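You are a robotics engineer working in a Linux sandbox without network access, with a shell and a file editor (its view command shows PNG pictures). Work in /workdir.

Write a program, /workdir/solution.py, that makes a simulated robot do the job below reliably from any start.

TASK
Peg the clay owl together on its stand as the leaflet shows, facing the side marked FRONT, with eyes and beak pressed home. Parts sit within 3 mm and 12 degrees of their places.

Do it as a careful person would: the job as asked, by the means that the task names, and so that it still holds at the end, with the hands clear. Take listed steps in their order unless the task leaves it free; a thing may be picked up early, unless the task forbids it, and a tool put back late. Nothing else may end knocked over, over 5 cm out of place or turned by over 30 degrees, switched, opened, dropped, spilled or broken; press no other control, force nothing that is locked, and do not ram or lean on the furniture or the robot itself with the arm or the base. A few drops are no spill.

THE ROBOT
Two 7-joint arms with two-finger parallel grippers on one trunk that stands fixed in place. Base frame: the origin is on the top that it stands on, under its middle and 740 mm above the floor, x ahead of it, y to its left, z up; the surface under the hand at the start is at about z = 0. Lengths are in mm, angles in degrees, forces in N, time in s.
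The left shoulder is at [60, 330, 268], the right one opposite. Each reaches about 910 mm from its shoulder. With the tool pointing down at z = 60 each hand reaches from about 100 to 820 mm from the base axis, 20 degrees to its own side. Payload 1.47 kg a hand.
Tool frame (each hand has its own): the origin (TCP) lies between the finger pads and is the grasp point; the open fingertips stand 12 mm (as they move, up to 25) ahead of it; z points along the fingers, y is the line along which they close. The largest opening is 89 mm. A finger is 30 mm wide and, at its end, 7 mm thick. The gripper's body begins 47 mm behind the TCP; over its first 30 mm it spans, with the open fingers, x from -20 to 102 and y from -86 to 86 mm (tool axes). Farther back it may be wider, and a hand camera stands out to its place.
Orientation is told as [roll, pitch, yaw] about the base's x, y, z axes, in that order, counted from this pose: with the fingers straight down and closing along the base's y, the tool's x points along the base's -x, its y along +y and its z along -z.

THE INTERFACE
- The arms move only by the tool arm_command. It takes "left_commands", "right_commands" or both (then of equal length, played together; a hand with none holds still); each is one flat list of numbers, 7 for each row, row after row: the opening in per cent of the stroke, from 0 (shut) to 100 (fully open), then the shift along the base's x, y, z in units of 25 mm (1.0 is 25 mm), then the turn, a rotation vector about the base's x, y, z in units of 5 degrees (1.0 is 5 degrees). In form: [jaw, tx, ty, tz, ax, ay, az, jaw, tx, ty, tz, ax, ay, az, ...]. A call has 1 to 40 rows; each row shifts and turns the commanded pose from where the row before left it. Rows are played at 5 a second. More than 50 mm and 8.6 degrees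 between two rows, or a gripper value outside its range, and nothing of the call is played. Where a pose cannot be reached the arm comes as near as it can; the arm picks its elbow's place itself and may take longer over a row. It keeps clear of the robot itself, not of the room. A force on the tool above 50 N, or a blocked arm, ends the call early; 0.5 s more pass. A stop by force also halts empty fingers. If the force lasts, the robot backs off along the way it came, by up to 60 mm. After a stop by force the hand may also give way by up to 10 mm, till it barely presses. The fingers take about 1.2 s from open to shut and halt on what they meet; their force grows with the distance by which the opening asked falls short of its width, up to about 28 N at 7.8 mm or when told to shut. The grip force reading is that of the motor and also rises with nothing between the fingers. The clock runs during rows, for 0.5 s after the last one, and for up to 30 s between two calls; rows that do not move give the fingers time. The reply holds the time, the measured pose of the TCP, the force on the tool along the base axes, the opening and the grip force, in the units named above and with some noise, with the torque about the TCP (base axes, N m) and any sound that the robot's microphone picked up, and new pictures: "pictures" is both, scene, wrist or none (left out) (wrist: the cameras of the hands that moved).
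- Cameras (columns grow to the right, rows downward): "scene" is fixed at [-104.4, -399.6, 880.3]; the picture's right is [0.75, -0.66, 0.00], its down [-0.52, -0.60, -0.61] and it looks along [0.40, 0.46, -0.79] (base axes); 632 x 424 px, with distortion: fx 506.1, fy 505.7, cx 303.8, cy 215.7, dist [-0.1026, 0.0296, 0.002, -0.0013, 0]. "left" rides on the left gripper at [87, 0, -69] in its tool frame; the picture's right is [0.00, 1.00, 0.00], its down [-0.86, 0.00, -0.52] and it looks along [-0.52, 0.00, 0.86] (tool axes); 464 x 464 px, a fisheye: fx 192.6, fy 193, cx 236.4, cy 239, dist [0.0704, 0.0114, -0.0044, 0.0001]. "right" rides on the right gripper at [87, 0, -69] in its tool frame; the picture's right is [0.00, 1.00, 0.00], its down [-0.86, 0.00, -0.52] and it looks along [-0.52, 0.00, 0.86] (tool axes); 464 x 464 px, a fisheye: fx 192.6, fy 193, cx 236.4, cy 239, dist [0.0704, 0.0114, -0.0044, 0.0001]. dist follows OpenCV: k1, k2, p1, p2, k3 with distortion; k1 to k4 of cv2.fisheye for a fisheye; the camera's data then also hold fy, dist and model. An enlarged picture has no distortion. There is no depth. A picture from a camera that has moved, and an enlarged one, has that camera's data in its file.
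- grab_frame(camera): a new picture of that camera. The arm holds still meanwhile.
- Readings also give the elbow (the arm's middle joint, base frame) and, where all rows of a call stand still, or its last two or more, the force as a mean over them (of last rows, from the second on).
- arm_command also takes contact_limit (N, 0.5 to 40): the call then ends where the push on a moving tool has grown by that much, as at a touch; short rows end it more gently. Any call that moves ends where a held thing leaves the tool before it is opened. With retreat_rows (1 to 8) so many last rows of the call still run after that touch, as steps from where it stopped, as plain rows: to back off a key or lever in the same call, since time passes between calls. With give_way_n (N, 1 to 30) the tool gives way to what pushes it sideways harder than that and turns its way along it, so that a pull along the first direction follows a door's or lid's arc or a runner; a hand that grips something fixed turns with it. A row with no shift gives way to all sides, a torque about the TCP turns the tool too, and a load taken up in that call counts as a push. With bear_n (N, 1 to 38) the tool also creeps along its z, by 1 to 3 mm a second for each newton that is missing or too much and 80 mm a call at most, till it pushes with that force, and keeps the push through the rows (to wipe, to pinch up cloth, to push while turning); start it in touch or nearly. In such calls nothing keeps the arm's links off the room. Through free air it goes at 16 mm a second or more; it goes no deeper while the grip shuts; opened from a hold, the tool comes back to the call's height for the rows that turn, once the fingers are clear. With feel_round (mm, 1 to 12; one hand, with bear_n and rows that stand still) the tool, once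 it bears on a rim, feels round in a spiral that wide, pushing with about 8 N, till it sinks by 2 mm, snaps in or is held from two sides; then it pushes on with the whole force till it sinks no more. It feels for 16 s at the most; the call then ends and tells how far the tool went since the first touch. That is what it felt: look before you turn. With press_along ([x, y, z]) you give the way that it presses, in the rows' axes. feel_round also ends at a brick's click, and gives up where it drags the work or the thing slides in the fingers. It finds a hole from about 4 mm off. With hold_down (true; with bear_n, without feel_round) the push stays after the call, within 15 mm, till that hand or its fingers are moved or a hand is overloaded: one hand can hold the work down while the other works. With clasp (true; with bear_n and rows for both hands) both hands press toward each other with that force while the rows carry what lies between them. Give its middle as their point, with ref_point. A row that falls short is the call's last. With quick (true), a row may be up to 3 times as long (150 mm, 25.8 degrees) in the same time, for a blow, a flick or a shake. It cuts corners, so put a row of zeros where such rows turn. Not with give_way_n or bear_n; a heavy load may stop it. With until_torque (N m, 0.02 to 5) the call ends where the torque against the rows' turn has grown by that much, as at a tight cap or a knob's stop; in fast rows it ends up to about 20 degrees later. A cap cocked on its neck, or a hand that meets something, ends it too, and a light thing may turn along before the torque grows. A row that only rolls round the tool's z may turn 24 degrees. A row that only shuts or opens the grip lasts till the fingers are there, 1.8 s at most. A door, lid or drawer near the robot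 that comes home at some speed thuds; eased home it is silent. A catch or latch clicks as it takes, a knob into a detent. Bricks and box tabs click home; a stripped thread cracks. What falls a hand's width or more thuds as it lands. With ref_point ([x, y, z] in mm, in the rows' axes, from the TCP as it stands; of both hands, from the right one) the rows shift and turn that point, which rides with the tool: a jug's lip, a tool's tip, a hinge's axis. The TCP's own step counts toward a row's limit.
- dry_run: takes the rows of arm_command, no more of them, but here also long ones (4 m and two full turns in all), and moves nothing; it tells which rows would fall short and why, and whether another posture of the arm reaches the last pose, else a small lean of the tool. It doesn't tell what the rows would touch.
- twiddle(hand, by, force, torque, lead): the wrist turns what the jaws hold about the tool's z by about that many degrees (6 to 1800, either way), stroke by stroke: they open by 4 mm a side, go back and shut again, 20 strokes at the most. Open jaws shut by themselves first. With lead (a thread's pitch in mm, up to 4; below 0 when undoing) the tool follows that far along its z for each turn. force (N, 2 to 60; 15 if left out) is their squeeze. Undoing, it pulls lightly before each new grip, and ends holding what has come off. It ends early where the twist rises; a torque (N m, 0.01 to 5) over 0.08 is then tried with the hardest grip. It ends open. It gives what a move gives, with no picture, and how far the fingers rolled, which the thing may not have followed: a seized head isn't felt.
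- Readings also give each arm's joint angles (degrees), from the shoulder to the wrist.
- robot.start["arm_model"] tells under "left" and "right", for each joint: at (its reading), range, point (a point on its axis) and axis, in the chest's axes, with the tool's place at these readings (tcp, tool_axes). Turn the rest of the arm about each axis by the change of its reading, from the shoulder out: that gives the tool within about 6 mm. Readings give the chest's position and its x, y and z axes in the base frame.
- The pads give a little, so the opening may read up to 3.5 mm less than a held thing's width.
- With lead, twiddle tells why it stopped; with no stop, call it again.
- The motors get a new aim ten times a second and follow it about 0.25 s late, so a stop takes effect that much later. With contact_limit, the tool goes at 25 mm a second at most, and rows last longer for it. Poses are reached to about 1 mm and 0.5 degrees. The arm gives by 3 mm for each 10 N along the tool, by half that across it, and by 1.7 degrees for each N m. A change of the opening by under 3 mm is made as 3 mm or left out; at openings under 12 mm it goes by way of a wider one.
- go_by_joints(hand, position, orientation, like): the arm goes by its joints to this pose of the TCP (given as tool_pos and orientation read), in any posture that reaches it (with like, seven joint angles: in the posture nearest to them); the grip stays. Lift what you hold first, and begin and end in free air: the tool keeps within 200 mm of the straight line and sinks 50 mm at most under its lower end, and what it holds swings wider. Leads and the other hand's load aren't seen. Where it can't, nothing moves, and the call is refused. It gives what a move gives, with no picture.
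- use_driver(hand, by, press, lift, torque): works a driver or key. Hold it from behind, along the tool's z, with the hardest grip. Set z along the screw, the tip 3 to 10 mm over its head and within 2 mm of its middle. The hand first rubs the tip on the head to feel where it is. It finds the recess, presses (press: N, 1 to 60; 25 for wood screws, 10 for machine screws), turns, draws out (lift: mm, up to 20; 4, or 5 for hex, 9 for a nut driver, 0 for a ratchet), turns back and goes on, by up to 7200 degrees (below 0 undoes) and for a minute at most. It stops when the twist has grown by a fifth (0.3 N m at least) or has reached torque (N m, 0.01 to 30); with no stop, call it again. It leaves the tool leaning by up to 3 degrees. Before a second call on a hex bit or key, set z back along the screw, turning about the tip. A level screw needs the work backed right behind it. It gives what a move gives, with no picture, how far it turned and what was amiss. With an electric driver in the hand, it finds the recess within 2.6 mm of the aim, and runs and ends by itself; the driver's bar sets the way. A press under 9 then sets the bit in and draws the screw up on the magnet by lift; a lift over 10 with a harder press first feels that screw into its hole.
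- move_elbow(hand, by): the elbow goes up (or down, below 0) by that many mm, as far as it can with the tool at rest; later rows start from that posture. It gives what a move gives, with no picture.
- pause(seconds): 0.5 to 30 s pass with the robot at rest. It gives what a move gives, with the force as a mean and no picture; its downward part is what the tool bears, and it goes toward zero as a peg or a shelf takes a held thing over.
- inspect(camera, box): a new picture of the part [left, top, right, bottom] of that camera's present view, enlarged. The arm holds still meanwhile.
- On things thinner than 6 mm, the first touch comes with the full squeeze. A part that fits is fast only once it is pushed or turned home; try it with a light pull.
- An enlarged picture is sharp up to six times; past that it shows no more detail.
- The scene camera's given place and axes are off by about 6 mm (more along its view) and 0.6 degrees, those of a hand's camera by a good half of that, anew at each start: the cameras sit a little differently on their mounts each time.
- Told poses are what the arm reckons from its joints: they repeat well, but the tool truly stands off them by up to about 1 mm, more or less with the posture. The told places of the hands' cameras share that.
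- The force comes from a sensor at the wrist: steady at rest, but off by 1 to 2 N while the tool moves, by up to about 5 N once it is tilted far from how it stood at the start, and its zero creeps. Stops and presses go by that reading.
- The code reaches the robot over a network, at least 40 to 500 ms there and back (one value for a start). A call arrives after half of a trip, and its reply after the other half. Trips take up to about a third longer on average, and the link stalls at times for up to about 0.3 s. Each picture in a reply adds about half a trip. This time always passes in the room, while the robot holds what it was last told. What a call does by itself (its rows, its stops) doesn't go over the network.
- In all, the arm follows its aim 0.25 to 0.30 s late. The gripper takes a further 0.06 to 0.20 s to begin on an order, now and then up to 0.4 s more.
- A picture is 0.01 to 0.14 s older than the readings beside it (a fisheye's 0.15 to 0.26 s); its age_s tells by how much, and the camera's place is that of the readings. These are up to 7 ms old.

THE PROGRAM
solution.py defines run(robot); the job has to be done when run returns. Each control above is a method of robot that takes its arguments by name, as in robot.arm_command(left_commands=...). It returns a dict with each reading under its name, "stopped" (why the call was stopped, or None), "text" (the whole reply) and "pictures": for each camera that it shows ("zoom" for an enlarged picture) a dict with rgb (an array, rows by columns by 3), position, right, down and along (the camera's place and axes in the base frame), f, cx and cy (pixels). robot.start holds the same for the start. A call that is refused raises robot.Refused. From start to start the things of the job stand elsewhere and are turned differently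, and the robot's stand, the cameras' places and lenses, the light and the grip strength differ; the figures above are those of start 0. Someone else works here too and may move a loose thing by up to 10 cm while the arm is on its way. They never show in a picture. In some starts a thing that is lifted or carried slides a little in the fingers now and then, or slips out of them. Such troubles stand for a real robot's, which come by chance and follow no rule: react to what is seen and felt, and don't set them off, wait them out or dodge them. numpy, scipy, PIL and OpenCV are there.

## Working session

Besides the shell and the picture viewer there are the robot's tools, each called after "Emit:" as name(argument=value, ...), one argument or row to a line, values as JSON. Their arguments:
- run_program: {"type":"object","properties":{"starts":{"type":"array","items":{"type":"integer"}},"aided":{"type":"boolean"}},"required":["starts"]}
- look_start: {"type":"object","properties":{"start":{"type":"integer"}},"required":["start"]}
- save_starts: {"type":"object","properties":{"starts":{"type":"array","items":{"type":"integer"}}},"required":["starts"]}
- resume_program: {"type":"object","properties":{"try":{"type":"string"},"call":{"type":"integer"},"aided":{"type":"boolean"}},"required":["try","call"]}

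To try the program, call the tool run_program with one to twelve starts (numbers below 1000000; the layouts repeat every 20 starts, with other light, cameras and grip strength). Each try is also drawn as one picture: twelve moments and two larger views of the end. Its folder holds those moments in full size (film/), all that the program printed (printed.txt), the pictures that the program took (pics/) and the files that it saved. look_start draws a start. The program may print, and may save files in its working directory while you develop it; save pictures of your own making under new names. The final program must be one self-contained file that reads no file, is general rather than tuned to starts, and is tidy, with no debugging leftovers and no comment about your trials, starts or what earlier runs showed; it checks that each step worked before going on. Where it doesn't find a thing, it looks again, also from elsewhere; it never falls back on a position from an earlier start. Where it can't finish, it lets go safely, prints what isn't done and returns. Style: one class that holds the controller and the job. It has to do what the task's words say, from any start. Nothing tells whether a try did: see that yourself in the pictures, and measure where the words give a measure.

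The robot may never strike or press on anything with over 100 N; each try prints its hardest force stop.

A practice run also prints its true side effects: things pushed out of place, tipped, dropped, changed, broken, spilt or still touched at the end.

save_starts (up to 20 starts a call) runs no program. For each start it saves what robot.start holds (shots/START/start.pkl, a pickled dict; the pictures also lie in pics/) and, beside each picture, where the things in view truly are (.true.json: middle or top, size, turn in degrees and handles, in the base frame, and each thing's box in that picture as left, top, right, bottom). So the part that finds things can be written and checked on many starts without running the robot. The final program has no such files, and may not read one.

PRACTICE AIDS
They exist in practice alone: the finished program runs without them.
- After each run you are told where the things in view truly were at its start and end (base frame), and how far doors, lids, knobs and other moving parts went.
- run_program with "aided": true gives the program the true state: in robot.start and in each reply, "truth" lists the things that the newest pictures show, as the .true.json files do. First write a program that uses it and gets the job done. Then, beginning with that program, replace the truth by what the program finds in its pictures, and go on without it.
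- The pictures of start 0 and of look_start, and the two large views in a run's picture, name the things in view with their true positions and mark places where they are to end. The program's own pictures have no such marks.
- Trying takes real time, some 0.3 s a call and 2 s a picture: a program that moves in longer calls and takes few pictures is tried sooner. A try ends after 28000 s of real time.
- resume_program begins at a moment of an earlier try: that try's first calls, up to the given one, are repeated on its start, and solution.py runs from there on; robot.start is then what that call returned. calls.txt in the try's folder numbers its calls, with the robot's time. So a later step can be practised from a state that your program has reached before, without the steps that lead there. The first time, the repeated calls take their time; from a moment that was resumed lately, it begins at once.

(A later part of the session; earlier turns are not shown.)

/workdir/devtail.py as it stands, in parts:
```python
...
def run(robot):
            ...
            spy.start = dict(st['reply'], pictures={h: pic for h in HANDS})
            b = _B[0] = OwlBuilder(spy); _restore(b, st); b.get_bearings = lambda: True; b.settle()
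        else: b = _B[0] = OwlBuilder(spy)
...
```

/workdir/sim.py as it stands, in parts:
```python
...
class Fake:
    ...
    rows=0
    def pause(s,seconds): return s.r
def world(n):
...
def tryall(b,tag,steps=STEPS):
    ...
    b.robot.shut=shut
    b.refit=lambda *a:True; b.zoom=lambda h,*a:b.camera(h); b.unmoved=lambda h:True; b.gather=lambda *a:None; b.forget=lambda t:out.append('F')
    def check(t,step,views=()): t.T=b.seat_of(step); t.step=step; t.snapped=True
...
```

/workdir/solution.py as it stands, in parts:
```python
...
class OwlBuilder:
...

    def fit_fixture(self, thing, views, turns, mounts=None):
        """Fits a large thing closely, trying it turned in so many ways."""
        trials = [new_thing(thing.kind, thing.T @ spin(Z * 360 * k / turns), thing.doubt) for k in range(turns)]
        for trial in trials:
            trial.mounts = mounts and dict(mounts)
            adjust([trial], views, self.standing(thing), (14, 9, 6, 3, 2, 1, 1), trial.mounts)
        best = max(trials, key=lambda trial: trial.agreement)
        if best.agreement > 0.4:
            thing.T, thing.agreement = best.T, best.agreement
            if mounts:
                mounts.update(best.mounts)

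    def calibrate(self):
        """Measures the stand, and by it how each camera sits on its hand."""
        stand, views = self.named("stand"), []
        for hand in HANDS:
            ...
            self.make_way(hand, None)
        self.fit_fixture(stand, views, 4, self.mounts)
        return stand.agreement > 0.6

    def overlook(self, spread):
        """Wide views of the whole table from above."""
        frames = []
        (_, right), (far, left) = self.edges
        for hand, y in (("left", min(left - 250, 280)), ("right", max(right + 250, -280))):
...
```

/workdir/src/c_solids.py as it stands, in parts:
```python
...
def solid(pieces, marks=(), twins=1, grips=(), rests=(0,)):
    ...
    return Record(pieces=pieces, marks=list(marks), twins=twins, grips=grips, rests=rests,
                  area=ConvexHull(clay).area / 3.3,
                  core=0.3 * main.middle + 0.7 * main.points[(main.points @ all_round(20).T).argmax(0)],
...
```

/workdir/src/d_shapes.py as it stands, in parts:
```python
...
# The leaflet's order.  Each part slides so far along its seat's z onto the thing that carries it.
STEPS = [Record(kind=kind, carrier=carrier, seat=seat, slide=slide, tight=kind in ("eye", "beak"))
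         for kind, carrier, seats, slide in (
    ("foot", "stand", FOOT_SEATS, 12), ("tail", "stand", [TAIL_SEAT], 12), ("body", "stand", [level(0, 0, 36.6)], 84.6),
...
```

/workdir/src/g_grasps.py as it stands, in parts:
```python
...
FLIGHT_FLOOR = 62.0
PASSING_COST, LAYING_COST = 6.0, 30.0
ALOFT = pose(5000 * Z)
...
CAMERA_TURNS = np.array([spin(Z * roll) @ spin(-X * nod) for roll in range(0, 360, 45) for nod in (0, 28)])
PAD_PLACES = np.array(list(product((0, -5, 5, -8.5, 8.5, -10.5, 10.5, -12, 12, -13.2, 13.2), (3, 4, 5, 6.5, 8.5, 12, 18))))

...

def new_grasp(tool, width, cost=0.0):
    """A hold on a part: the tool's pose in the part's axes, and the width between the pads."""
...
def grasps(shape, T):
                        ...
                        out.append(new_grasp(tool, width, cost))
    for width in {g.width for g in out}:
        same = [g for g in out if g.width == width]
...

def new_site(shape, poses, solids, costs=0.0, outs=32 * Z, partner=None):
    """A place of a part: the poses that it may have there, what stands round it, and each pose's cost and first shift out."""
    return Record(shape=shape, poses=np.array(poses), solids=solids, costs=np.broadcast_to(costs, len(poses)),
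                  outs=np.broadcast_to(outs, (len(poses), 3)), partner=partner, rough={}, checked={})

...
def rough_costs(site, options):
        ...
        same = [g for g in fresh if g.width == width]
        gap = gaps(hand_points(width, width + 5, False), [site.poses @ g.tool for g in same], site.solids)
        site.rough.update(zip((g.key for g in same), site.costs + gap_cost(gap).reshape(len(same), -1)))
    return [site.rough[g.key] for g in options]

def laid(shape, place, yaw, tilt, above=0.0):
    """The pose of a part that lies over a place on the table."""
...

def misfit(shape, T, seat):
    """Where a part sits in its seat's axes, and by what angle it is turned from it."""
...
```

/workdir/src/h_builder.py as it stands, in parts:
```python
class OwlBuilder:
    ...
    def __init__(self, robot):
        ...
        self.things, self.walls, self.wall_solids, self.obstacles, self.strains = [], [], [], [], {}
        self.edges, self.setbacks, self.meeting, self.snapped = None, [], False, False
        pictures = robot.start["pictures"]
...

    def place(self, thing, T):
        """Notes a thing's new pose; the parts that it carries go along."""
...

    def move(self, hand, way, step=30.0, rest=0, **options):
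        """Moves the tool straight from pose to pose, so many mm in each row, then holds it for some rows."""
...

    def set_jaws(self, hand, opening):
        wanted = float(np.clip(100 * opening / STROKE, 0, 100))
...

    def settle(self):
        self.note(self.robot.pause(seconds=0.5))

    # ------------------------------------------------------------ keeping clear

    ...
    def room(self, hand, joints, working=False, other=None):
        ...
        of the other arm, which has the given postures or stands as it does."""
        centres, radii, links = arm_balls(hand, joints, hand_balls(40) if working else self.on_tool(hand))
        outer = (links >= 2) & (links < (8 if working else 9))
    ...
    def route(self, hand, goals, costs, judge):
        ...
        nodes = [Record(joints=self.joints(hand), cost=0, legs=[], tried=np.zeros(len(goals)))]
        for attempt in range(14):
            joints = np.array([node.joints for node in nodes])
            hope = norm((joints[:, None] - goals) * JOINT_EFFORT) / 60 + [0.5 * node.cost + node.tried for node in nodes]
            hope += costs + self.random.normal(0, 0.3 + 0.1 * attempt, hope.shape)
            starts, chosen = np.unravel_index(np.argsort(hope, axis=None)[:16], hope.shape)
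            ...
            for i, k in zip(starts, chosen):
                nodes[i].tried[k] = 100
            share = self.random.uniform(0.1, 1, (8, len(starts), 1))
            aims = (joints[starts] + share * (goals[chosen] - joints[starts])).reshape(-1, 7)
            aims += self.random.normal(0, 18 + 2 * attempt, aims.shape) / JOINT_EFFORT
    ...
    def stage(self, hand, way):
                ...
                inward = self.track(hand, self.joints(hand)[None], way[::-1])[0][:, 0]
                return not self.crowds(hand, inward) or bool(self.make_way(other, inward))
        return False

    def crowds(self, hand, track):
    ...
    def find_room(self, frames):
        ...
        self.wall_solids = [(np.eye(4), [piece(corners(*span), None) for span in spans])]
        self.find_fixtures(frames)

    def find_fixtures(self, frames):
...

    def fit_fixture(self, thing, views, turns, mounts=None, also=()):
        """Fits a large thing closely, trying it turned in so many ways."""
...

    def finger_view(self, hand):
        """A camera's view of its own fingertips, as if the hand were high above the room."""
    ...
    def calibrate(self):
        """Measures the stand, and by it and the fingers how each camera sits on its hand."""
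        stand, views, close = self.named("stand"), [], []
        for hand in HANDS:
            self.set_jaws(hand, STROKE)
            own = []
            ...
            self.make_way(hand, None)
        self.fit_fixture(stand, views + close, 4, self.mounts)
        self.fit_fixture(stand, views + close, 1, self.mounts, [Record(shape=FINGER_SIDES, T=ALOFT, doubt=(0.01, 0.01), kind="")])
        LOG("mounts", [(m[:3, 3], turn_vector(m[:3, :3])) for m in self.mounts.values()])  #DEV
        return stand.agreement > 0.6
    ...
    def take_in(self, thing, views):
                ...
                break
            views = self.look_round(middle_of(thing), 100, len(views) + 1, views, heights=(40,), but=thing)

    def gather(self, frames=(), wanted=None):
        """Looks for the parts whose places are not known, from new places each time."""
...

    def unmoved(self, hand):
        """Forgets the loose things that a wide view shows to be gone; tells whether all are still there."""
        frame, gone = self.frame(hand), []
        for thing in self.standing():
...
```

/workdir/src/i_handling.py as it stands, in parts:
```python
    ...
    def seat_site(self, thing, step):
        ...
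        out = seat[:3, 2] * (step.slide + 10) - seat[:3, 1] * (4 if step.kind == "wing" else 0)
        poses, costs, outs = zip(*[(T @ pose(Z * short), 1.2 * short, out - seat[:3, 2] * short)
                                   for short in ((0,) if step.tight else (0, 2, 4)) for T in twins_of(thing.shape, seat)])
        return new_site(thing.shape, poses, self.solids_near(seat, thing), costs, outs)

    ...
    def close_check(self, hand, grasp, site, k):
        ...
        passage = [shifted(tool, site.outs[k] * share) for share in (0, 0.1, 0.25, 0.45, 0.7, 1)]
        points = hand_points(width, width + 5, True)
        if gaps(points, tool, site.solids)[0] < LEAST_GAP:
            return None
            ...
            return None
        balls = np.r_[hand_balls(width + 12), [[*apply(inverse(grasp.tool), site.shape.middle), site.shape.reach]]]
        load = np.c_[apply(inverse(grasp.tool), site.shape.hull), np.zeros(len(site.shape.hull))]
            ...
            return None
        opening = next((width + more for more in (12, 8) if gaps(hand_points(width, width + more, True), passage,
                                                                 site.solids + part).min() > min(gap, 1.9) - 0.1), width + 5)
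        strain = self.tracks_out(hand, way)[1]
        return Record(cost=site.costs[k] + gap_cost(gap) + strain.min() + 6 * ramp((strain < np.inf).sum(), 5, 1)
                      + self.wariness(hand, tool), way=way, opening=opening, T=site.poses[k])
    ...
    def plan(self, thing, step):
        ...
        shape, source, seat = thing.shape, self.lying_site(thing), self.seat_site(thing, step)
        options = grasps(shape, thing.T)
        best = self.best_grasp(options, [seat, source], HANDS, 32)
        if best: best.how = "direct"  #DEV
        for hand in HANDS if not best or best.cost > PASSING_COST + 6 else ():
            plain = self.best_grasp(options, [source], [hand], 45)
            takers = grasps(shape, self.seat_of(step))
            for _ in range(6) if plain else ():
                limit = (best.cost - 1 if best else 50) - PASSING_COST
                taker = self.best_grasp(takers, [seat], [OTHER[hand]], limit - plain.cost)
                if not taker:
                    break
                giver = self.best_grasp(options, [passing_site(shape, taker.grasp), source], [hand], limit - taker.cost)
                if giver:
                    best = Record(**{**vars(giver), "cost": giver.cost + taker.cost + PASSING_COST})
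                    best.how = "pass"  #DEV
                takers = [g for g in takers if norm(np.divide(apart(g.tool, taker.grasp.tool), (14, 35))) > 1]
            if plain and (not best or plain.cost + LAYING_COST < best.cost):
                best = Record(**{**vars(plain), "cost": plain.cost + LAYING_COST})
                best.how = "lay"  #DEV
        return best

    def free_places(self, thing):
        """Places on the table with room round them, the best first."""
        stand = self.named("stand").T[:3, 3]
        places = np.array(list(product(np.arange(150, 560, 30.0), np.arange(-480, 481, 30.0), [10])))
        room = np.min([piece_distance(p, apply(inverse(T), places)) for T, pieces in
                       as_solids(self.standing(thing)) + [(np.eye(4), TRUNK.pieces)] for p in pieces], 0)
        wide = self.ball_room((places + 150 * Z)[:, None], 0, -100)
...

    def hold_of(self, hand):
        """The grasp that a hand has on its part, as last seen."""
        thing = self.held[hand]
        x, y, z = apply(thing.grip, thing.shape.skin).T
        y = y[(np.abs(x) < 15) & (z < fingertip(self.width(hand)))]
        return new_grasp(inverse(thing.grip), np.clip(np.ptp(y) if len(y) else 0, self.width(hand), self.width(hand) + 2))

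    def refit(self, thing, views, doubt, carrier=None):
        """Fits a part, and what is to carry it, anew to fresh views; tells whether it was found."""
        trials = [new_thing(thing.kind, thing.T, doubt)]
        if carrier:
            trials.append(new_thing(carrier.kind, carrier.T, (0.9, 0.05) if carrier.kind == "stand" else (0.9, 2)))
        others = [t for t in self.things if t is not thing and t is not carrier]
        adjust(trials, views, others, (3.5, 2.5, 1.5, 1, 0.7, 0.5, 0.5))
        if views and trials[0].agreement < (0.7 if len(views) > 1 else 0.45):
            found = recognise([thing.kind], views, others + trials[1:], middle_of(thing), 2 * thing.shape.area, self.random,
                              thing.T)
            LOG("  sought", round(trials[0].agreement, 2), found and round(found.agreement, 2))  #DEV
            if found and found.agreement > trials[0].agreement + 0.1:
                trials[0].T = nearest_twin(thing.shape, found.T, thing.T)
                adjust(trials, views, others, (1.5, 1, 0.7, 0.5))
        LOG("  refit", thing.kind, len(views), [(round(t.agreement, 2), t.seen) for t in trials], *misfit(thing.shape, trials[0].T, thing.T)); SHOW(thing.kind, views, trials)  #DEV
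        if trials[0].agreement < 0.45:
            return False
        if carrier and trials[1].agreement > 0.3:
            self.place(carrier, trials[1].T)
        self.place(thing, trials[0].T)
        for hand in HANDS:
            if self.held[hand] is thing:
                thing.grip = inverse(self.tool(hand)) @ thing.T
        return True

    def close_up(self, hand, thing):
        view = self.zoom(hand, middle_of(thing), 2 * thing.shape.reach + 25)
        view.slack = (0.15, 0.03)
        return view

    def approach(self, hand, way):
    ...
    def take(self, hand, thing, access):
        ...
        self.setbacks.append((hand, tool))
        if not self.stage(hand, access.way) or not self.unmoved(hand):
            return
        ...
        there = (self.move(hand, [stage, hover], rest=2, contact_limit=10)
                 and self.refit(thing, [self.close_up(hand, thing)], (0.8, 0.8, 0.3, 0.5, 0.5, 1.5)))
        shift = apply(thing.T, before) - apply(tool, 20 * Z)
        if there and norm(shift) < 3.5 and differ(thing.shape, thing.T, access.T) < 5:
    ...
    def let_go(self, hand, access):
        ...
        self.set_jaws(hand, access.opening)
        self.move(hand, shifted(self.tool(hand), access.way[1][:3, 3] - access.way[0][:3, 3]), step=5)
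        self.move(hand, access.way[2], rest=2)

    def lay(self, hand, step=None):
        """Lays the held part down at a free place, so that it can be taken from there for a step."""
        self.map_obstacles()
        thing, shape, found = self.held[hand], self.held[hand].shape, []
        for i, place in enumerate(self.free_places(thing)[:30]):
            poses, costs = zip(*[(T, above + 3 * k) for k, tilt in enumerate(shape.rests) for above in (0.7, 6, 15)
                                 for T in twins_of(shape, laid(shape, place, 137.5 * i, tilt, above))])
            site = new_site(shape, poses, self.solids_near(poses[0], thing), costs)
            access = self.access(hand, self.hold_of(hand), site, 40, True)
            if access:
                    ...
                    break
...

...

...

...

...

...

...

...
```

```bash
cd /workdir && cat > /tmp/e.py <<'EOF'
from ed import *
span("    def fit_fixture(self","    def finger_view(self",'''    def fit_fixture(self, thing, views, turns, mounts=None):
        """Fits a large thing closely, trying it turned in so many ways."""
        trials = [new_thing(thing.kind, thing.T @ spin(Z * 360 * k / turns), thing.doubt) for k in range(turns)]
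        for trial in trials:
            trial.mounts = mounts and dict(mounts)
            adjust([trial], views, self.standing(thing), (14, 9, 6, 3, 2, 1, 1), trial.mounts)
        best = max(trials, key=lambda trial: trial.agreement)
        LOG("fixture", thing.kind, best.T[:3, 3], [round(t.agreement, 2) for t in trials])  #DEV
        if not mounts: SHOW(thing.kind, views, [best])  #DEV
        if best.agreement > 0.4:
            thing.T, thing.agreement = best.T, best.agreement
            if mounts:
                mounts.update(best.mounts)

''')
span("        self.fit_fixture(stand, views + close, 4, self.mounts)","        LOG(\"mounts\"",'''        self.fit_fixture(stand, views, 4, self.mounts)
        for view in views + close:
            view.T = view.T @ self.mounts[view.hand]
        fingers = Record(shape=FINGER_SIDES, T=ALOFT, doubt=(0.01, 0.01))
        adjust([stand, fingers], views + close, self.standing(stand), (4, 3, 2, 1, 1), self.mounts)
        SHOW("calib", views + close, [stand, fingers]) if not setattr(fingers, "kind", "stand") else 0; LOG("fingers", fingers.agreement, stand.T[:3, 3])  #DEV
''')
sub('''        stand, views, close = self.named("stand"), [], []
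''','''        stand, views, close = self.named("stand"), [], []
        self.mounts = {hand: np.eye(4) for hand in HANDS}
''')
sub("hand_balls(40) if working","hand_balls(24) if working")
# route: goals near ones that failed get less likely
sub('''        for attempt in range(14):
            joints = np.array''','''        spurned = np.zeros(len(goals))
        for attempt in range(14):
            joints = np.array''')
sub("hope += costs + self.random","hope += costs + spurned + self.random")
sub('''                nodes[i].tried[k] = 100
''','''                nodes[i].tried[k] = 100
            spurned += 0.6 * attempt * (norm((goals[:, None] - goals[chosen]) * JOINT_EFFORT).min(1) < 70)
''')
sub('''                return not self.crowds(hand, inward) or bool(self.make_way(other, inward))
        return False
''','''                return (not self.crowds(hand, inward) or self.make_way(other, inward)) and self.can_follow(hand, way[::-1])
        return False
''')
span("    def move(self, hand, way","    def set_jaws(self",'''    def rows(self, hand, way, step):
        """Rows that take the tool straight from pose to pose, so many mm in each."""
        rows, A = [], self.tool(hand)
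        for B in np.reshape(way, (-1, 4, 4)):
            shift, turned = B[:3, 3] - A[:3, 3], turn_vector(B[:3, :3] @ A[:3, :3].T)
            count = int(max(1, np.ceil(norm(shift) / step), np.ceil(norm(turned) / 8)))
            rows += [[self.jaws[hand], *shift / count / 25, *turned / count / 5]] * count
            A = B
        return rows

    def can_follow(self, hand, way):
        reply = self.robot.dry_run(**{hand + "_commands": np.ravel(self.rows(hand, way, 30)[:40]).tolist()})
        if "would fall short" in reply["text"]: LOG("DRY", reply["text"][:250])  #DEV
        return "would meet" not in reply["text"]

    def move(self, hand, way, step=30.0, rest=0, **options):
        """Moves the tool along a way, then holds it for some rows; tells whether nothing stopped it."""
        rows = self.rows(hand, way, step) + [[self.jaws[hand]] + [0] * 6] * rest
        return all(self.note(self.robot.arm_command(**{hand + "_commands": np.ravel(rows[i:i + 40]).tolist()}, **options))
                   for i in range(0, len(rows), 40))

    def shift(self, hand, *shifts, **options):
        """Shifts the tool's aim by one vector after the other."""
        return self.move(hand, [shifted(self.tool(hand), by) for by in np.cumsum(shifts, 0)], **options)

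''')
sub('''    def place(self, thing, T):''','''    def force(self, hand):
        return np.array(self.reply[hand + "_force"], float)

    def place(self, thing, T):''')
sub('''    def settle(self):
        self.note(self.robot.pause(seconds=0.5))

''','')
# grasps
span("def new_grasp(tool","    for width in {g.width for g in out}:",'''def new_grasp(tool, width, cost=0.0, play=5, slack=0.0):
    """A hold on a part: the tool's pose in the part's axes, and the width between the pads.

    The jaws must open by play to free the part; by slack the hand may come closer to things than else."""
    return Record(tool=tool, width=round(width), cost=cost, bound=cost, key=tool.tobytes(), play=play, slack=slack)


def proper_pinches(shape, up):
    """Pinches by a part's grips: (middle, line through the contacts, closing axis, dislike)."""
    for middle, axis, dislike in shape.grips:
        slope = 90 - angle_between(axis, up)
        for slant in (0,) if not 4 < abs(slope) < 50 else (0, slope / 2, np.clip(slope, -30, 30)):
            yield middle, axis, turn(unit(np.cross(up, axis)) * slant) @ axis, dislike + 0.15 * abs(slant)


def makeshift_pinches(shape, up):
    """Level pinches from any side, in which a part may turn somewhat."""
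    for closing in ring(1, 0, 24)[:12] @ turn_onto(up, Z):
        along = shape.skin @ closing
        a, b = (shape.skin[side * along > (side * along).max() - 0.4].mean(0) for side in (1, -1))
        yield (a + b) / 2, unit(a - b), closing, 6 + 0.2 * angle_between(a - b, closing)


def grasps(shape, T, pinches=proper_pinches):
    """Ways to hold a part that lies at T, the best first."""
    up, out = T[2, :3], []
    for middle, axis, closing, dislike in pinches(shape, up):
        skin = shape.skin - middle
        across = np.abs(skin @ closing)
        half = across[norm(np.cross(skin, axis)) < 3].max(initial=1)
        skin, across = skin[across > half - 0.5], across[across > half - 0.5]
        for sign, lean in product((1, -1) if shape.twins or abs(up[2]) < 0.98 else (1,), range(0, 360, 10)):
            R = turn_onto(Y, closing) @ turn(Y * lean) @ np.diag([sign, sign, 1])
            tilt = angle_between(R[:, 2], -up)
            if tilt > 92:
                continue
            x, z = (skin @ R[:, ::2]).T[:, None] + (PAD_PLACES * [1, -1]).T[..., None]
            widths = 2 * (across * ((np.abs(x) < 15.7) & (z < 0.5) & (z > -40))).max(1)
            edges = (np.abs(PAD_PLACES) * [-1, 1] + [15.2, 0] - np.abs(half * axis @ R[:, ::2])) / (2 if shape.bulky else 1)
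            costs = (dislike + (tilt / 45) ** 2 + (R[:, 0] @ up < -0.3)
                     + (0.3 * np.maximum(7 - edges, 0) ** 2 + 0.02 * np.abs(PAD_PLACES)).sum(1))
            for (aside, depth), width, cost in zip(PAD_PLACES, widths, costs):
                if 0 < width < 2 * half + 2.8:
                    out.append(new_grasp(pose(middle - R @ (aside, 0, fingertip(width) - depth), R), width, cost))
''')
sub("area=ConvexHull(clay).area / 3.3,","area=ConvexHull(clay).area / 3.3, bulky=main.half.min() > 15,")
span("        points = hand_points(width, width + 5, True)\n        if gaps(points, tool","        balls = np.r_[hand_balls(width + 12)",'''        least = width + grasp.play
        points = hand_points(width, least, True)
        if gaps(points, tool, site.solids)[0] + grasp.slack < LEAST_GAP:
            return None
        gap = gaps(points, passage, site.solids).min()
        if min(gap, gaps(hand_points(least, least, True), passage, part).min()) + grasp.slack < LEAST_GAP:
            return None
''')
sub("hand_balls(width + 12), [[","hand_balls(least + 7), [[")
span("        opening = next((width + more","        strain = self.tracks_out(hand, way)[1]",'''        opening = next((wide for wide in (least + 7, least + 3) if min(gap, 1.9) - 0.1
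                        < gaps(hand_points(width, wide, True), passage, site.solids).min()), least)
''')
sub("site.costs[k] + gap_cost(gap) + strain.min()","site.costs[k] + gap_cost(gap + grasp.slack) + strain.min()")
sub('''        site.rough.update(zip((g.key for g in same), site.costs + gap_cost(gap).reshape(len(same), -1)))''',
'''        for g, room in zip(same, gap.reshape(len(same), -1)):
            site.rough[g.key] = site.costs + gap_cost(room + g.slack)''')
sub('''        poses, costs, outs = zip(*[(T @ pose(Z * short), 1.2 * short, out - seat[:3, 2] * short)
                                   for short in ((0,) if step.tight else (0, 2, 4)) for T in twins_of(thing.shape, seat)])''',
'''        shorts = [(0, 0)] if step.tight else [(0, 0), (2, 2.4), (4, 5), (6, 14)]
        poses, costs, outs = zip(*[(T @ pose(Z * short), cost, out - seat[:3, 2] * short)
                                   for short, cost in shorts for T in twins_of(thing.shape, seat)])''')
span("    def hold_of(self","    def close_up(self",'''    def hold_of(self, hand):
        """The grasp that a hand has on its part, as last seen."""
        thing, width = self.held[hand], round(self.width(hand) + 0.5)
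        part = [(ALOFT @ thing.grip, thing.shape.pieces)]
        play = next((play for play in (5, 8, 12, 20, 30)
                     if gaps(hand_points(width + play, width + play, True), ALOFT, part)[0] > 0.4 or width + play > 70), 45)
        return new_grasp(inverse(thing.grip), width, 0, min(play, 81 - width), 0.65)

    def refit(self, thing, views, doubt, carrier=None):
        """Fits a part, and what is to carry it, anew to fresh views; tells whether it was found (None: it is hidden)."""
        trials = [new_thing(thing.kind, thing.T, doubt)]
        if carrier:
            trials.append(new_thing(carrier.kind, carrier.T, (0.9, 0.05) if carrier.kind == "stand" else (0.9, 2)))
        others = [t for t in self.things if t is not thing and t is not carrier]
        adjust(trials, views, others, (3.5, 2.5, 1.5, 1, 0.7, 0.5, 0.5))
        if trials[0].seen < 25:
            LOG("  hidden", thing.kind)  #DEV
            return None
        if trials[0].agreement < (0.7 if len(views) > 1 else 0.45):
            found = recognise([thing.kind], views, others + trials[1:], middle_of(thing), 2 * thing.shape.area, self.random,
                              thing.T)
            LOG("  sought", round(trials[0].agreement, 2), found and round(found.agreement, 2))  #DEV
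            if found and found.agreement > trials[0].agreement + 0.1:
                trials[0].T = nearest_twin(thing.shape, found.T, thing.T)
                adjust(trials, views, others, (1.5, 1, 0.7, 0.5))
        LOG("  refit", thing.kind, len(views), [(round(t.agreement, 2), t.seen) for t in trials], *misfit(thing.shape, trials[0].T, thing.T)); SHOW(thing.kind, views, trials)  #DEV
        if trials[0].agreement < 0.45:
            return False
        if carrier and trials[1].agreement > 0.3:
            self.place(carrier, trials[1].T)
        self.place(thing, trials[0].T)
        for hand in HANDS:
            if self.held[hand] is thing:
                thing.grip = inverse(self.tool(hand)) @ thing.T
        return True

''')
sub("(0.8, 0.8, 0.3, 0.5, 0.5, 1.5)))\n","(0.8, 0.8, 0.3, 0.5, 0.5, 1.5)) is not False)\n")
# plan with makeshift grips
span("        best = self.best_grasp(options, [seat, source], HANDS, 32)","    def free_places(self",'''        best = self.best_grasp(options, [seat, source], HANDS, 32)
        if best: best.how = "direct"  #DEV
        for hand in HANDS if not best or best.cost > PASSING_COST + 6 else ():
            plain = self.best_grasp(options, [source], [hand], 45)
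            takers = grasps(shape, self.seat_of(step))
            for _ in range(6) if plain else ():
                limit = (best.cost - 1 if best else 50) - PASSING_COST
                taker = self.best_grasp(takers, [seat], [OTHER[hand]], limit - plain.cost)
                if not taker:
                    break
                giver = self.best_grasp(options, [passing_site(shape, taker.grasp), source], [hand], limit - taker.cost)
                if giver:
                    best = Record(**{**vars(giver), "cost": giver.cost + taker.cost + PASSING_COST})
                    best.how = "pass"  #DEV
                takers = [g for g in takers if norm(np.divide(apart(g.tool, taker.grasp.tool), (14, 35))) > 1]
            if plain and (not best or plain.cost + laying < best.cost):
                best = Record(**{**vars(plain), "cost": plain.cost + laying})
                best.how = "lay"  #DEV
        if not best or best.cost > laying + 10:
            options = grasps(shape, thing.T, makeshift_pinches)
            plain = self.best_grasp(options, [source], HANDS, best.cost - laying if best else 60)
            if plain: plain.how = "makeshift"  #DEV
            best = Record(**{**vars(plain), "cost": plain.cost + laying}) if plain else best
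        return best

''')
sub('''        options = grasps(shape, thing.T)
        best = self.best''','''        options, laying = grasps(shape, thing.T), LAYING_COST * (1 + self.layings / 2)
        best = self.best''')
sub("PASSING_COST, LAYING_COST = 6.0, 30.0","PASSING_COST, LAYING_COST, UTMOST_COST = 6.0, 19.0, 32.0")
sub("[seat, source], HANDS, 32)","[seat, source], HANDS, UTMOST_COST)")
sub("self.access(hand, hold, seat, LAYING_COST, True)","self.access(hand, hold, seat, UTMOST_COST, True)")
sub("if access else LAYING_COST)","if access else UTMOST_COST)")
sub("self.edges, self.setbacks, self.meeting, self.snapped = None, [], False, False","self.edges, self.setbacks, self.layings, self.meeting, self.snapped = None, [], 0, False, False")
span("    def lay(self, hand, step=None)","    # ------------------------------------------------------------ putting",'''    def lay(self, hand, step=None):
        """Lays the held part down at a free place, so that it can be taken from there for a step."""
        self.map_obstacles()
        thing, shape, hold, found = self.held[hand], self.held[hand].shape, self.hold_of(hand), []
        attitudes = [(turn(X * tilt), 3 * k) for k, tilt in enumerate(shape.rests)]
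        attitudes += [(TOOL_DOWN @ turn(Y * lean) @ thing.grip[:3, :3], 20) for lean in (0, -35, 35)]
        for i, place in enumerate(self.free_places(thing)[:30]):
            poses, costs = zip(*[(T, above + cost) for R, cost in attitudes for above in (0.7, 3, 7, 15, 30)
                                 for T in twins_of(shape, laid(shape, place, turn(Z * 137.5 * i) @ R, above))])
            access = self.access(hand, hold, new_site(shape, poses, self.solids_near(poses[0], thing), costs), 70, True)
            if access:
                plan = step and self.plan(new_thing(thing.kind, shifted(access.T, -Z * lowest(shape, access.T))), step)
                found.append((access.cost + (plan.cost if plan else 60 if step else 0), access))
                if min(cost for cost, _ in found) < 10 + 3 * len(found):
                    break
        LOG("  lay", [round(cost) for cost, _ in found])  #DEV
        self.layings += 1
        for _, access in sorted(found, key=lambda f: f[0]):
            if self.holds(hand) and self.approach(hand, access.way):
                self.move(hand, access.way[0], step=3, contact_limit=5)
                self.let_go(hand, access)
                self.forget(thing)

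''')
span("def laid(shape","def misfit(",'''def laid(shape, place, R, above):
    """The pose of a part that is so far over a place on the table."""
    T = pose((*place, 0), R) @ pose(-shape.middle)
    return shifted(T, Z * (above - lowest(shape, T)))


''')
# insertion
sub("if gap < 0 or apart(tool","if gap < -0.6 or apart(tool")
span("    def push(self, hand","    def push_home(self",'''    def push(self, hand, direction, travel, force):
        """Pushes so far along a direction, or till a force is reached; then takes the load off the arm."""
        goal = shifted(self.tool(hand), direction * travel)
        if self.move(hand, goal, step=2 if force < 10 else 1.2, contact_limit=force):
            lag = (goal - self.tool(hand))[:3, 3] @ direction
            if lag > 1:
                self.shift(hand, -direction * (lag - 0.5))

''')
span("    def insert(self, hand","    def check(self, thing",'''    def offset(self, thing, step):
        return misfit(thing.shape, thing.T, self.seat_of(step))[0]

    def feel_in(self, hand, step, short):
        """Slides the held part into its seat; where it catches, the sideways force tells where to try next."""
        thing, axes = self.held[hand], self.seat_of(step)[:3, :3]
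        out, odds, force = axes[:, 2], np.exp(-norm(MISSES) / 0.8), 5
        for _ in range(12):
            self.push(hand, -out, self.offset(thing, step)[2] - short + force / 6, force)
            off, free = self.offset(thing, step), self.force(hand)
            LOG("  push", force, off, free, self.width(hand))  #DEV
            if off[2] < short + (3.5 if step.tight else 1) or force > 15:
                break
            self.shift(hand, -2 * out, step=1, rest=2)
            lean, way = (self.force(hand) - free) @ axes[:, :2], MISSES - off[:2]
            LOG("  lean", (self.force(hand) - free) @ axes); SHOW("push", [self.zoom(OTHER[hand], middle_of(thing), 90)], [thing])  #DEV
            if off[2] < step.slide - step.taper - 2:
                force += 6
                self.shift(hand, 3 * out + axes[:, :2] @ np.clip(0.15 * lean, -0.6, 0.6))
            else:
                odds *= ramp(norm(way), 0.2, 1.2) * (1 + 0.9 * unit(way) @ lean / max(norm(lean), 2.5)) ** 2
                best = ((norm(MISSES[:, None] - MISSES) < 0.55) @ odds).argmax()
                self.shift(hand, out * max(step.slide + 4 - off[2], 4), axes[:, :2] @ way[best], step=3, rest=1)

    def insert(self, hand, step, access):
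        """Sets the held part into its seat and lets go, or comes back out with it."""
        thing, home = self.held[hand], inverse(self.seat_of(step)) @ access.T
        if not self.approach(hand, access.way):
            return
        self.snapped = False
        lined_up = self.holds(hand) and self.line_up(hand, step, home, access)
        if lined_up:
            self.feel_in(hand, step, home[2, 3])
        if not lined_up or self.offset(thing, step)[2] > min(step.slide - step.taper - 2, 20):
            self.move(hand, self.seat_of(step) @ pose(Z * (step.slide + 3.5 - self.offset(thing, step)[2]) * lined_up)
                      @ inverse(self.seat_of(step)) @ self.tool(hand), step=4)
            self.move(hand, access.way[1], step=5)
            self.move(hand, access.way[2], rest=1)
            return
        if step.tight:
            self.push_home(hand, thing)
        self.let_go(hand, access)
        views = [self.zoom(h, middle_of(thing), 2 * thing.shape.reach + 45) for h in HANDS if self.sees(h, middle_of(thing), [])]
        self.check(thing, step, views)

    def sits(self, thing, step):
        """Whether a part, as last seen, is in a step's seat, home or not."""
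        if thing.kind != step.kind or not self.named(step.carrier):
            return False
        off, turned = misfit(thing.shape, thing.T, self.seat_of(step))
        return norm(off[:2]) < 2.8 and turned < 11 and -3 < off[2] < step.slide - 3

''')
sub('''            self.move(hand, self.seat_of(step) @ pose(Z * (step.slide + 3.5 - self.offset(thing, step)[2]) * lined_up)
                      @ inverse(self.seat_of(step)) @ self.tool(hand), step=4)
''','''            self.shift(hand, self.seat_of(step)[:3, 2] * max(step.slide + 3.5 - self.offset(thing, step)[2], 0), step=4)
''')
sub('''slide=slide, tight=kind in ("eye", "beak"))
''','''slide=slide, taper=2.5 if slide == 12 else 5,
                tight=kind in ("eye", "beak"))
''')
sub("PAD_PLACES = ","MISSES = np.array(list(product(np.arange(-4, 4.1, 0.25), repeat=2)))\nPAD_PLACES = ")
sub('''        self.move(hand, shifted(self.tool(hand), access.way[1][:3, 3] - access.way[0][:3, 3]), step=5)''','''        self.shift(hand, (access.way[1] - access.way[0])[:3, 3], step=5)''')
sub("self.lying_site(thing), misfit(thing.shape, thing.T, self.seat_of(thing.step))[0][2]","self.lying_site(thing), self.offset(thing, thing.step)[2]")
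sub("        proud = misfit(thing.shape, thing.T, self.seat_of(step))[0][2]\n        if step.tight:","        proud = self.offset(thing, step)[2]\n        if step.tight:")
sub('''            views = self.look_round(middle_of(thing), 100, len(views) + 1, views, heights=(40,), but=thing)
''','''            views = self.look_round(middle_of(thing), 100, len(views) + 1, views, heights=(40,), but=thing)
        thing.step = next((step for step in STEPS if not self.seated(step) and self.sits(thing, step)), None)
''')
sub('''        self.setbacks = []
        for _ in range(24):''','''        self.setbacks, self.layings = [], 0
        for _ in range(24):''')
sub('''            self.take(plan.hand, thing, plan.accesses[-1])
''','''            self.take(plan.hand, thing, plan.accesses[-1])
        return bool(plans)
''')
sub('''        """Picks up a part for a step."""''','''        """Tries to pick up a part for a step; tells whether there was a way to."""''')
sub('''            else:
                self.fetch(step)
''','''            elif not self.fetch(step):
                break
''')
sub('''    def unmoved(self, hand):''','''    def unmoved(self, frame):''')
sub("frame, gone = self.frame(hand), []","gone = []")
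sub("not self.unmoved(hand)","not self.unmoved(self.frame(hand))")
span("    def gather(self","            self.find_fixtures(frames)\n            for thing in self.supports",'''    def gather(self, frames=()):
        """Looks for the parts whose places are not known, from new places each time."""
        for attempt in range(4):
            if not self.missing():
                return
            frames = frames if frames and not attempt else self.overlook(40 * attempt)
            for frame in frames:
                self.unmoved(frame)
''')
EOF
PYTHONPATH=. python3 /tmp/e.py; sed -i 's/b.settle()/b.note(spy.pause(seconds=0.5))/' devtail.py; sed -i 's/    def pause(s,seconds): return s.r/&\n    def dry_run(s,**k): return dict(text="")/' sim.py; grep -n "def gaps" -A22 src/g_grasps.py | grep -n "gap > 0"; python3 build.py; (timeout 560 python3 sim.py 0 11 > /tmp/s1.txt 2>&1 & timeout 560 python3 sim.py 3 10 > /tmp/s2.txt 2>&1; wait); cat /tmp/s1.txt /tmp/s2.txt
```

```text
7:37-        if (gap > 0).sum() < 0.7 * len(alive):
8:38-            alive = np.flatnonzero(gap > 0)
2345 lines
Traceback (most recent call last):
  File "/workdir/sim.py", line 81, in <module>
    for n in map(int,sys.argv[1:]): tryall(world(n),n)
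                                    ~~~~~~^^^^^^^^^^^^
  File "/workdir/sim.py", line 76, in tryall
    if not b.do_step(step):
           ~~~~~~~~~^^^^^^
  File "/tmp/all.py", line 2236, in do_step
    elif not self.fetch(step):
             ~~~~~~~~~~^^^^^^
  File "/tmp/all.py", line 2194, in fetch
    self.take(plan.hand, thing, plan.accesses[-1])
    ~~~~~~~~~^^^^^^^^^^^^^^^^^^^^^^^^^^^^^^^^^^^^^
  File "/workdir/sim.py", line 64, in w
    r=g(*a,**k); o=f(r,*a)
  File "/tmp/all.py", line 1961, in take
    if not self.stage(hand, access.way) or not self.unmoved(self.frame(hand)):
                                                            ~~~~~~~~~~^^^^^^
  File "/tmp/all.py", line 1472, in frame
    return self.view_of(hand, self.robot.grab_frame(camera=hand)["pictures"][hand])
                              ^^^^^^^^^^^^^^^^^^^^^
AttributeError: 'Fake' object has no attribute 'grab_frame'
Traceback (most recent call last):
  File "/workdir/sim.py", line 81, in <module>
    for n in map(int,sys.argv[1:]): tryall(world(n),n)
                                    ~~~~~~^^^^^^^^^^^^
  File "/workdir/sim.py", line 76, in tryall
    if not b.do_step(step):
           ~~~~~~~~~^^^^^^
  File "/tmp/all.py", line 2236, in do_step
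    elif not self.fetch(step):
             ~~~~~~~~~~^^^^^^
  File "/tmp/all.py", line 2194, in fetch
    self.take(plan.hand, thing, plan.accesses[-1])
    ~~~~~~~~~^^^^^^^^^^^^^^^^^^^^^^^^^^^^^^^^^^^^^
  File "/workdir/sim.py", line 64, in w
    r=g(*a,**k); o=f(r,*a)
  File "/tmp/all.py", line 1961, in take
    if not self.stage(hand, access.way) or not self.unmoved(self.frame(hand)):
                                                            ~~~~~~~~~~^^^^^^
  File "/tmp/all.py", line 1472, in frame
    return self.view_of(hand, self.robot.grab_frame(camera=hand)["pictures"][hand])
                              ^^^^^^^^^^^^^^^^^^^^^
AttributeError: 'Fake' object has no attribute 'grab_frame'
```

```bash
cd /workdir && cat > /tmp/e.py <<'EOF'
from ed import *
sub('''        if (gap > 0).sum() < 0.7 * len(alive):
            alive = np.flatnonzero(gap > 0)''','''        if (gap > -0.7).sum() < 0.7 * len(alive):
            alive = np.flatnonzero(gap > -0.7)''')
sub("min(play, 81 - width), 0.65)","min(play, 81 - width), 0.9)")
sub("b.refit=lambda *a:True; b.zoom","""rng=np.random.default_rng(int(os.environ.get('S',0)))
    def refit(t,views,doubt,carrier=None):
        for h in HANDS:
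            if b.held[h] is t and not carrier:
                t.T=nudged(t.T,np.r_[b.tool(h)[:3,:3]@rng.normal(0,[.5,.15,.5]),rng.normal(0,.8 if t.shape.reach<25 else .4,3)]); t.grip=inverse(b.tool(h))@t.T
        return True
    if not os.environ.get('AIM'): b.aim=lambda *a,**k:'left'
    b.refit=refit; b.frame=lambda h:None; b.zoom""",'/workdir/sim.py')
sub("b.forget=lambda t:out.append('F')","b.forget=lambda t:(out.append('F'),b.place(t,shifted(t.T,-Z*lowest(t.shape,t.T)*(lowest(t.shape,t.T)<9 or b.layings>0))))",'/workdir/sim.py')
EOF
PYTHONPATH=. python3 /tmp/e.py; cat > sims.sh <<'EOF'
#!/bin/bash
# sims.sh out n... : offline sim on 2 cpus
o=$1; shift; printf '%s\n' "$@" | xargs -P2 -I{} sh -c "python3 sim.py {} 2>&1 | tail -4" > $o
EOF
chmod +x sims.sh; time ./sims.sh /tmp/s1.txt 0 11 3 10 2 8; cat /tmp/s1.txt
```

```text
0 | foot l0/39 >3/0 (4s) | foot r0/1 F LAY l1/59 >4/19 (11s) | tail l1/42 >0/49 (1s) | body r0/30 >0/30 (2s) | wing l0/5 >1/60 (4s) | wing l1/5 >1/70 (4s) | head r0/0 >0/0 (2s) | eye r0/30 >0/63 (9s) | eye r0/30 >2/76 (3s) | beak r0/30 >7/59 (2s) | tuft l1/5 P >0/0 (8s) | tuft l6/65 P >0/49 (16s) calls 264 rows 2154
11 | foot r1/39 >2/0 (6s) | foot r0/1 F LAY r4/49 >4/10 (19s) | tail r0/2 P >0/0 (4s) | body l0/30 >0/30 (1s) | wing l0/18 P >0/10 (18s) | wing NOSTAGE l4/57 NOSTAGE l10/57 NOSTAGE l16/57 r7/30 F LAY r0/5 >0/60 (39s) | head l2/10 >0/10 (4s) | eye l1/50 >0/67 (8s) | eye l0/40 >0/71 (5s) | beak l0/40 >2/50 (3s) | tuft r2/5 P >0/0 (8s) | tuft l3/5 P >0/0 (6s) calls 327 rows 2772
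3 | foot l1/39 >2/0 (4s) | foot r0/1 F LAY r0/1 F LAY r0/39 >7/1 (36s) | tail r1/2 P >0/1 (5s) | body l0/30 >0/30 (2s) | wing r0/15 >1/49 (7s) | wing l2/0 >6/65 (4s) | head r0/0 >0/0 (1s) | eye l0/40 >0/64 (9s) | eye NOSTAGE r2/50 r3/40 >4/69 (18s) | beak r0/40 >1/49 (3s) | tuft l1/5 P >0/1 (5s) | tuft l1/5 NOSTAGE P P >0/1 (7s) calls 307 rows 2595
10 | foot l0/12 P >3/0 (7s) | foot l0/1 F LAY l1/59 >5/20 (8s) | tail r1/42 >1/50 (3s) | body l1/40 >1/39 (2s) | wing r0/4 >0/69 (4s) | wing r1/5 >5/59 (4s) | head r0/0 >0/0 (1s) | eye l0/40 >0/71 (7s) | eye l0/40 >0/72 (3s) | beak l0/40 >2/50 (3s) | tuft NONE@[293.  88.   8.] l3/15 P >0/0 (10s) | tuft NONE@[293.  88.   8.] FAILED (2s) calls 257 rows 2212
2 | foot l0/39 >2/0 (5s) | foot l0/1 F LAY l0/49 >4/10 (9s) | tail l0/2 P >0/0 (3s) | body l0/30 >0/30 (2s) | wing l0/5 >2/70 (4s) | wing r0/7 >0/39 (4s) | head r0/0 >0/0 (2s) | eye r1/37 >0/89 (9s) | eye r1/50 >0/89 (6s) | beak l0/40 >1/50 (4s) | tuft r1/5 P >0/0 (5s) | tuft l2/5 P >0/0 (4s) calls 279 rows 2315
8 | foot r0/39 >2/0 (2s) | foot r0/1 F LAY r3/49 >6/9 (15s) | tail r1/42 >1/50 (1s) | body l1/30 >0/30 (2s) | wing l1/5 >1/70 (10s) | wing l1/3 >0/30 (2s) | head r0/0 >0/0 (2s) | eye l1/50 >1/79 (13s) | eye l4/50 >0/77 (4s) | beak r0/30 >7/59 (10s) | tuft l1/5 P >0/0 (8s) | tuft l1/5 P >0/1 (5s) calls 273 rows 2344
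real	4m13.307s
user	7m22.140s
sys	0m29.167s
```

```bash
cd /workdir && cat > /tmp/a.py <<'EOF'
import sys;sys.path.insert(0,'/workdir')
from t16 import *
b=upto(0,1); t=[t for t in b.things if t.kind=='foot' and t.step is None][0]; b.map_obstacles()
src,seat=b.lying_site(t),b.seat_site(t,STEPS[1]); G=grasps(t.shape,t.T)
R=[]
for g,r in zip(G,rough_costs(seat,G)):
    if r.min()<np.inf:
        f=b.serve('right',g,[seat,src],99,True) or b.serve('left',g,[seat,src],99,True)
        p=apply(inverse(g.tool),(0,0,5))
        R.append((f.cost if f else 99,'cost %.1f bound %.1f'%(g.cost,g.bound),'aside %.1f depth %.1f lean %.0f w %d'%(p[0],fingertip(g.width)-p[2],np.degrees(np.arctan2(g.tool[1,2],-g.tool[2,2])),g.width),r,f and [round(a.cost,1) for a in f.accesses]))
for r in sorted(R,key=lambda r:r[0])[:14]: print(*r)
EOF
python3 /tmp/a.py
```

```text
14.13036193075201 cost 4.2 bound 4.2 aside -8.5 depth 4.0 lean 10 w 18 [  inf  4.14  5.   14.  ] [7.9, 2.1]
14.92207045930343 cost 6.2 bound 6.2 aside -8.5 depth 3.0 lean 10 w 18 [  inf  2.53  5.   14.  ] [6.6, 2.1]
15.830545160649613 cost 5.8 bound 5.8 aside -10.5 depth 4.0 lean 10 w 18 [  inf  2.49  5.   14.  ] [8.0, 2.1]
15.916201885068455 cost 8.4 bound 8.4 aside -10.5 depth 3.0 lean 20 w 18 [ 1.79  2.4   5.   14.  ] [3.7, 3.9]
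16.406351488626996 cost 7.8 bound 7.8 aside -10.5 depth 3.0 lean 10 w 18 [ 1.83  2.4   5.   14.  ] [6.5, 2.1]
16.45965659240662 cost 9.1 bound 9.1 aside -12.0 depth 4.0 lean 20 w 18 [ 3.33  2.4   5.   14.  ] [5.0, 2.4]
16.950311737870393 cost 6.3 bound 6.3 aside -10.5 depth 4.0 lean 20 w 18 [  inf  2.42  5.   14.  ] [5.0, 5.7]
17.033555618471006 cost 11.2 bound 11.2 aside -12.0 depth 3.0 lean 20 w 18 [ 0.57  2.4   5.   14.  ] [3.6, 2.3]
17.155255547145057 cost 7.6 bound 7.6 aside -12.0 depth 5.0 lean 20 w 18 [  inf  2.78  5.   14.  ] [6.4, 3.2]
18.784786705379535 cost 8.5 bound 8.5 aside -12.0 depth 4.0 lean 10 w 18 [ 3.38  2.4   5.   14.  ] [8.1, 2.1]
19.249684343008965 cost 10.6 bound 10.6 aside -12.0 depth 3.0 lean 10 w 18 [ 0.51  2.4   5.   14.  ] [6.5, 2.1]
19.793884686728735 cost 12.3 bound 12.3 aside -13.2 depth 4.0 lean 20 w 18 [ 1.84  2.4   5.   14.  ] [5.3, 2.3]
20.01798751943522 cost 10.8 bound 10.8 aside -13.2 depth 5.0 lean 20 w 18 [  inf  2.62  5.   14.  ] [7.0, 2.3]
20.53019518734587 cost 14.3 bound 14.3 aside -13.2 depth 3.0 lean 20 w 18 [ 0.08  2.4   5.   14.  ] [3.9, 2.3]
```

```bash
cd /workdir && cat > /tmp/e.py <<'EOF'
from ed import *
sub("cost=0.0, play=5, slack=0.0)","cost=0.0, play=3, slack=0.0)")
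sub('''outs=32 * Z, partner=None):
    """A place of a part: the poses that it may have there, what stands round it, and each pose's cost and first shift out."""''','''outs=32 * Z, partner=None, play=5):
    """A place of a part: the poses that it may have there, what stands round it, and each pose's cost and first shift out."""''')
sub("partner=partner, rough={}","partner=partner, play=play, rough={}")
sub("gaps(hand_points(width, width + 5, False), [site.poses","gaps(hand_points(width, width + site.play, False), [site.poses")
sub("least = width + grasp.play","least = width + max(grasp.play, site.play)")
sub("self.solids_near(seat, thing), costs, outs)","self.solids_near(seat, thing), costs, outs, play=3)")
sub("for play in (5, 8, 12, 20, 30)","for play in (3, 5, 8, 12, 20, 30)")
sub("for wide in (least + 7, least + 3)","for wide in (least + 7, least + 4, least + 2)")
sub("hand_points(width, width + 4, True), shifted(tool","hand_points(width, width + 3, True), shifted(tool")
EOF
PYTHONPATH=. python3 /tmp/e.py; python3 /tmp/a.py | head -5; cat > /tmp/b.py <<'EOF'
import sys;sys.path.insert(0,'/workdir')
from rv import *
for r,kind,k in(('014.10','tuft',10),('014.3','foot',1),('014.3','wing',4),('014.0','tuft',11),('014.11','wing',5)):
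    b=state(r)
    for s in STEPS[:k]:
        if s.kind in('body','head') and not b.seated(s): t=b.named(s.kind); t.T=b.seat_of(s); t.step=s
    for t in b.things:
        if t.kind==kind and t.step is None:
            p=b.plan(t,STEPS[k]); print(r,kind,middle_of(t),t.T[:3,2],t.T[:3,0],p and (p.how,p.hand,round(p.cost,1),round(p.grasp.cost,1),p.accesses[-1].way[0][:3,2],p.grasp.width))
EOF
python3 /tmp/b.py; grep tuft runs/014_start10/log.txt | head -3
```

```text
10.878466433021924 cost 2.7 bound 2.7 aside -8.5 depth 5.0 lean 10 w 18 [  inf  5.43  5.   14.  ] [6.1, 2.1]
11.615984497825913 cost 4.2 bound 4.2 aside -8.5 depth 4.0 lean 10 w 18 [  inf  3.02  5.   14.  ] [5.3, 2.1]
12.054087309900495 cost 6.2 bound 6.2 aside -8.5 depth 3.0 lean 10 w 18 [ 3.24  2.4   5.   14.  ] [3.7, 2.1]
12.228494444059235 cost 6.4 bound 6.5 aside -5.0 depth 3.0 lean -10 w 20 [  inf  4.97  7.54 14.68] [5.7, 0.1]
12.53863953931235 cost 5.4 bound 5.5 aside 5.0 depth 3.0 lean -10 w 20 [  inf  4.97  7.54 14.68] [5.0, 2.2]
014.10 tuft [  62.49 -149.02    6.05] [ 0.08  0.99 -0.1 ] [-0.98  0.06 -0.21] ('pass', 'left', 20.7, 6.4, array([ 0.1 , -0.1 , -0.99]), 8)
014.10 tuft [292.26  87.46   8.36] [-0.9  -0.04 -0.43] [ 0.04 -1.    0.01] ('makeshift', 'right', 78.9, 55.8, array([-0.02,  0.06, -1.  ]), 29)
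014.3 foot [ 297.9  -137.18   11.92] [ 0.41  0.11 -0.9 ] [-0.15  0.99  0.06] ('makeshift', 'left', 31.6, 10.6, array([-0.  , -0.03, -1.  ]), 30)
014.3 wing [252.76 235.57   6.2 ] [ 0.9  -0.11  0.41] [-0.12 -0.99 -0.01] ('direct', 'right', 2.9, 1.6, array([-0.26,  0.04, -0.96]), 35)
014.3 wing [219.89  25.19   6.61] [-0.03 -0.9   0.43] [-0.97 -0.07 -0.22] ('makeshift', 'left', 41.7, 18.4, array([-0.03,  0.  , -1.  ]), 57)
014.0 tuft [ 179.85 -305.72    6.18] [ 0.09 -0.99 -0.08] [-1.   -0.09  0.02] ('lay', 'left', 35.5, 6.7, array([ 0.07, -0.9 , -0.42]), 8)
014.11 wing [ 91.94 214.62   6.18] [-0.89 -0.18  0.41] [-0.2   0.98 -0.  ] ('makeshift', 'left', 34.5, 11.0, array([-0.84,  0.05, -0.54]), 36)
 184 c104 examine [  62.56 -147.78    4.77] brown 104 2 ('tuft', 0.84, array([  62.49, -149.02,    5.87]), 96, -0.2)
 199 c110 examine [288.95  82.98   3.83] brown 73 2 ('tuft', 0.75, array([291.87,  87.22,   8.05]), 118, -0.9)
 205 c112 examine [288.95  82.98   3.83] brown 73 3 ('tuft', 0.78, array([292.26,  87.46,   7.75]), 116, -0.8)
```

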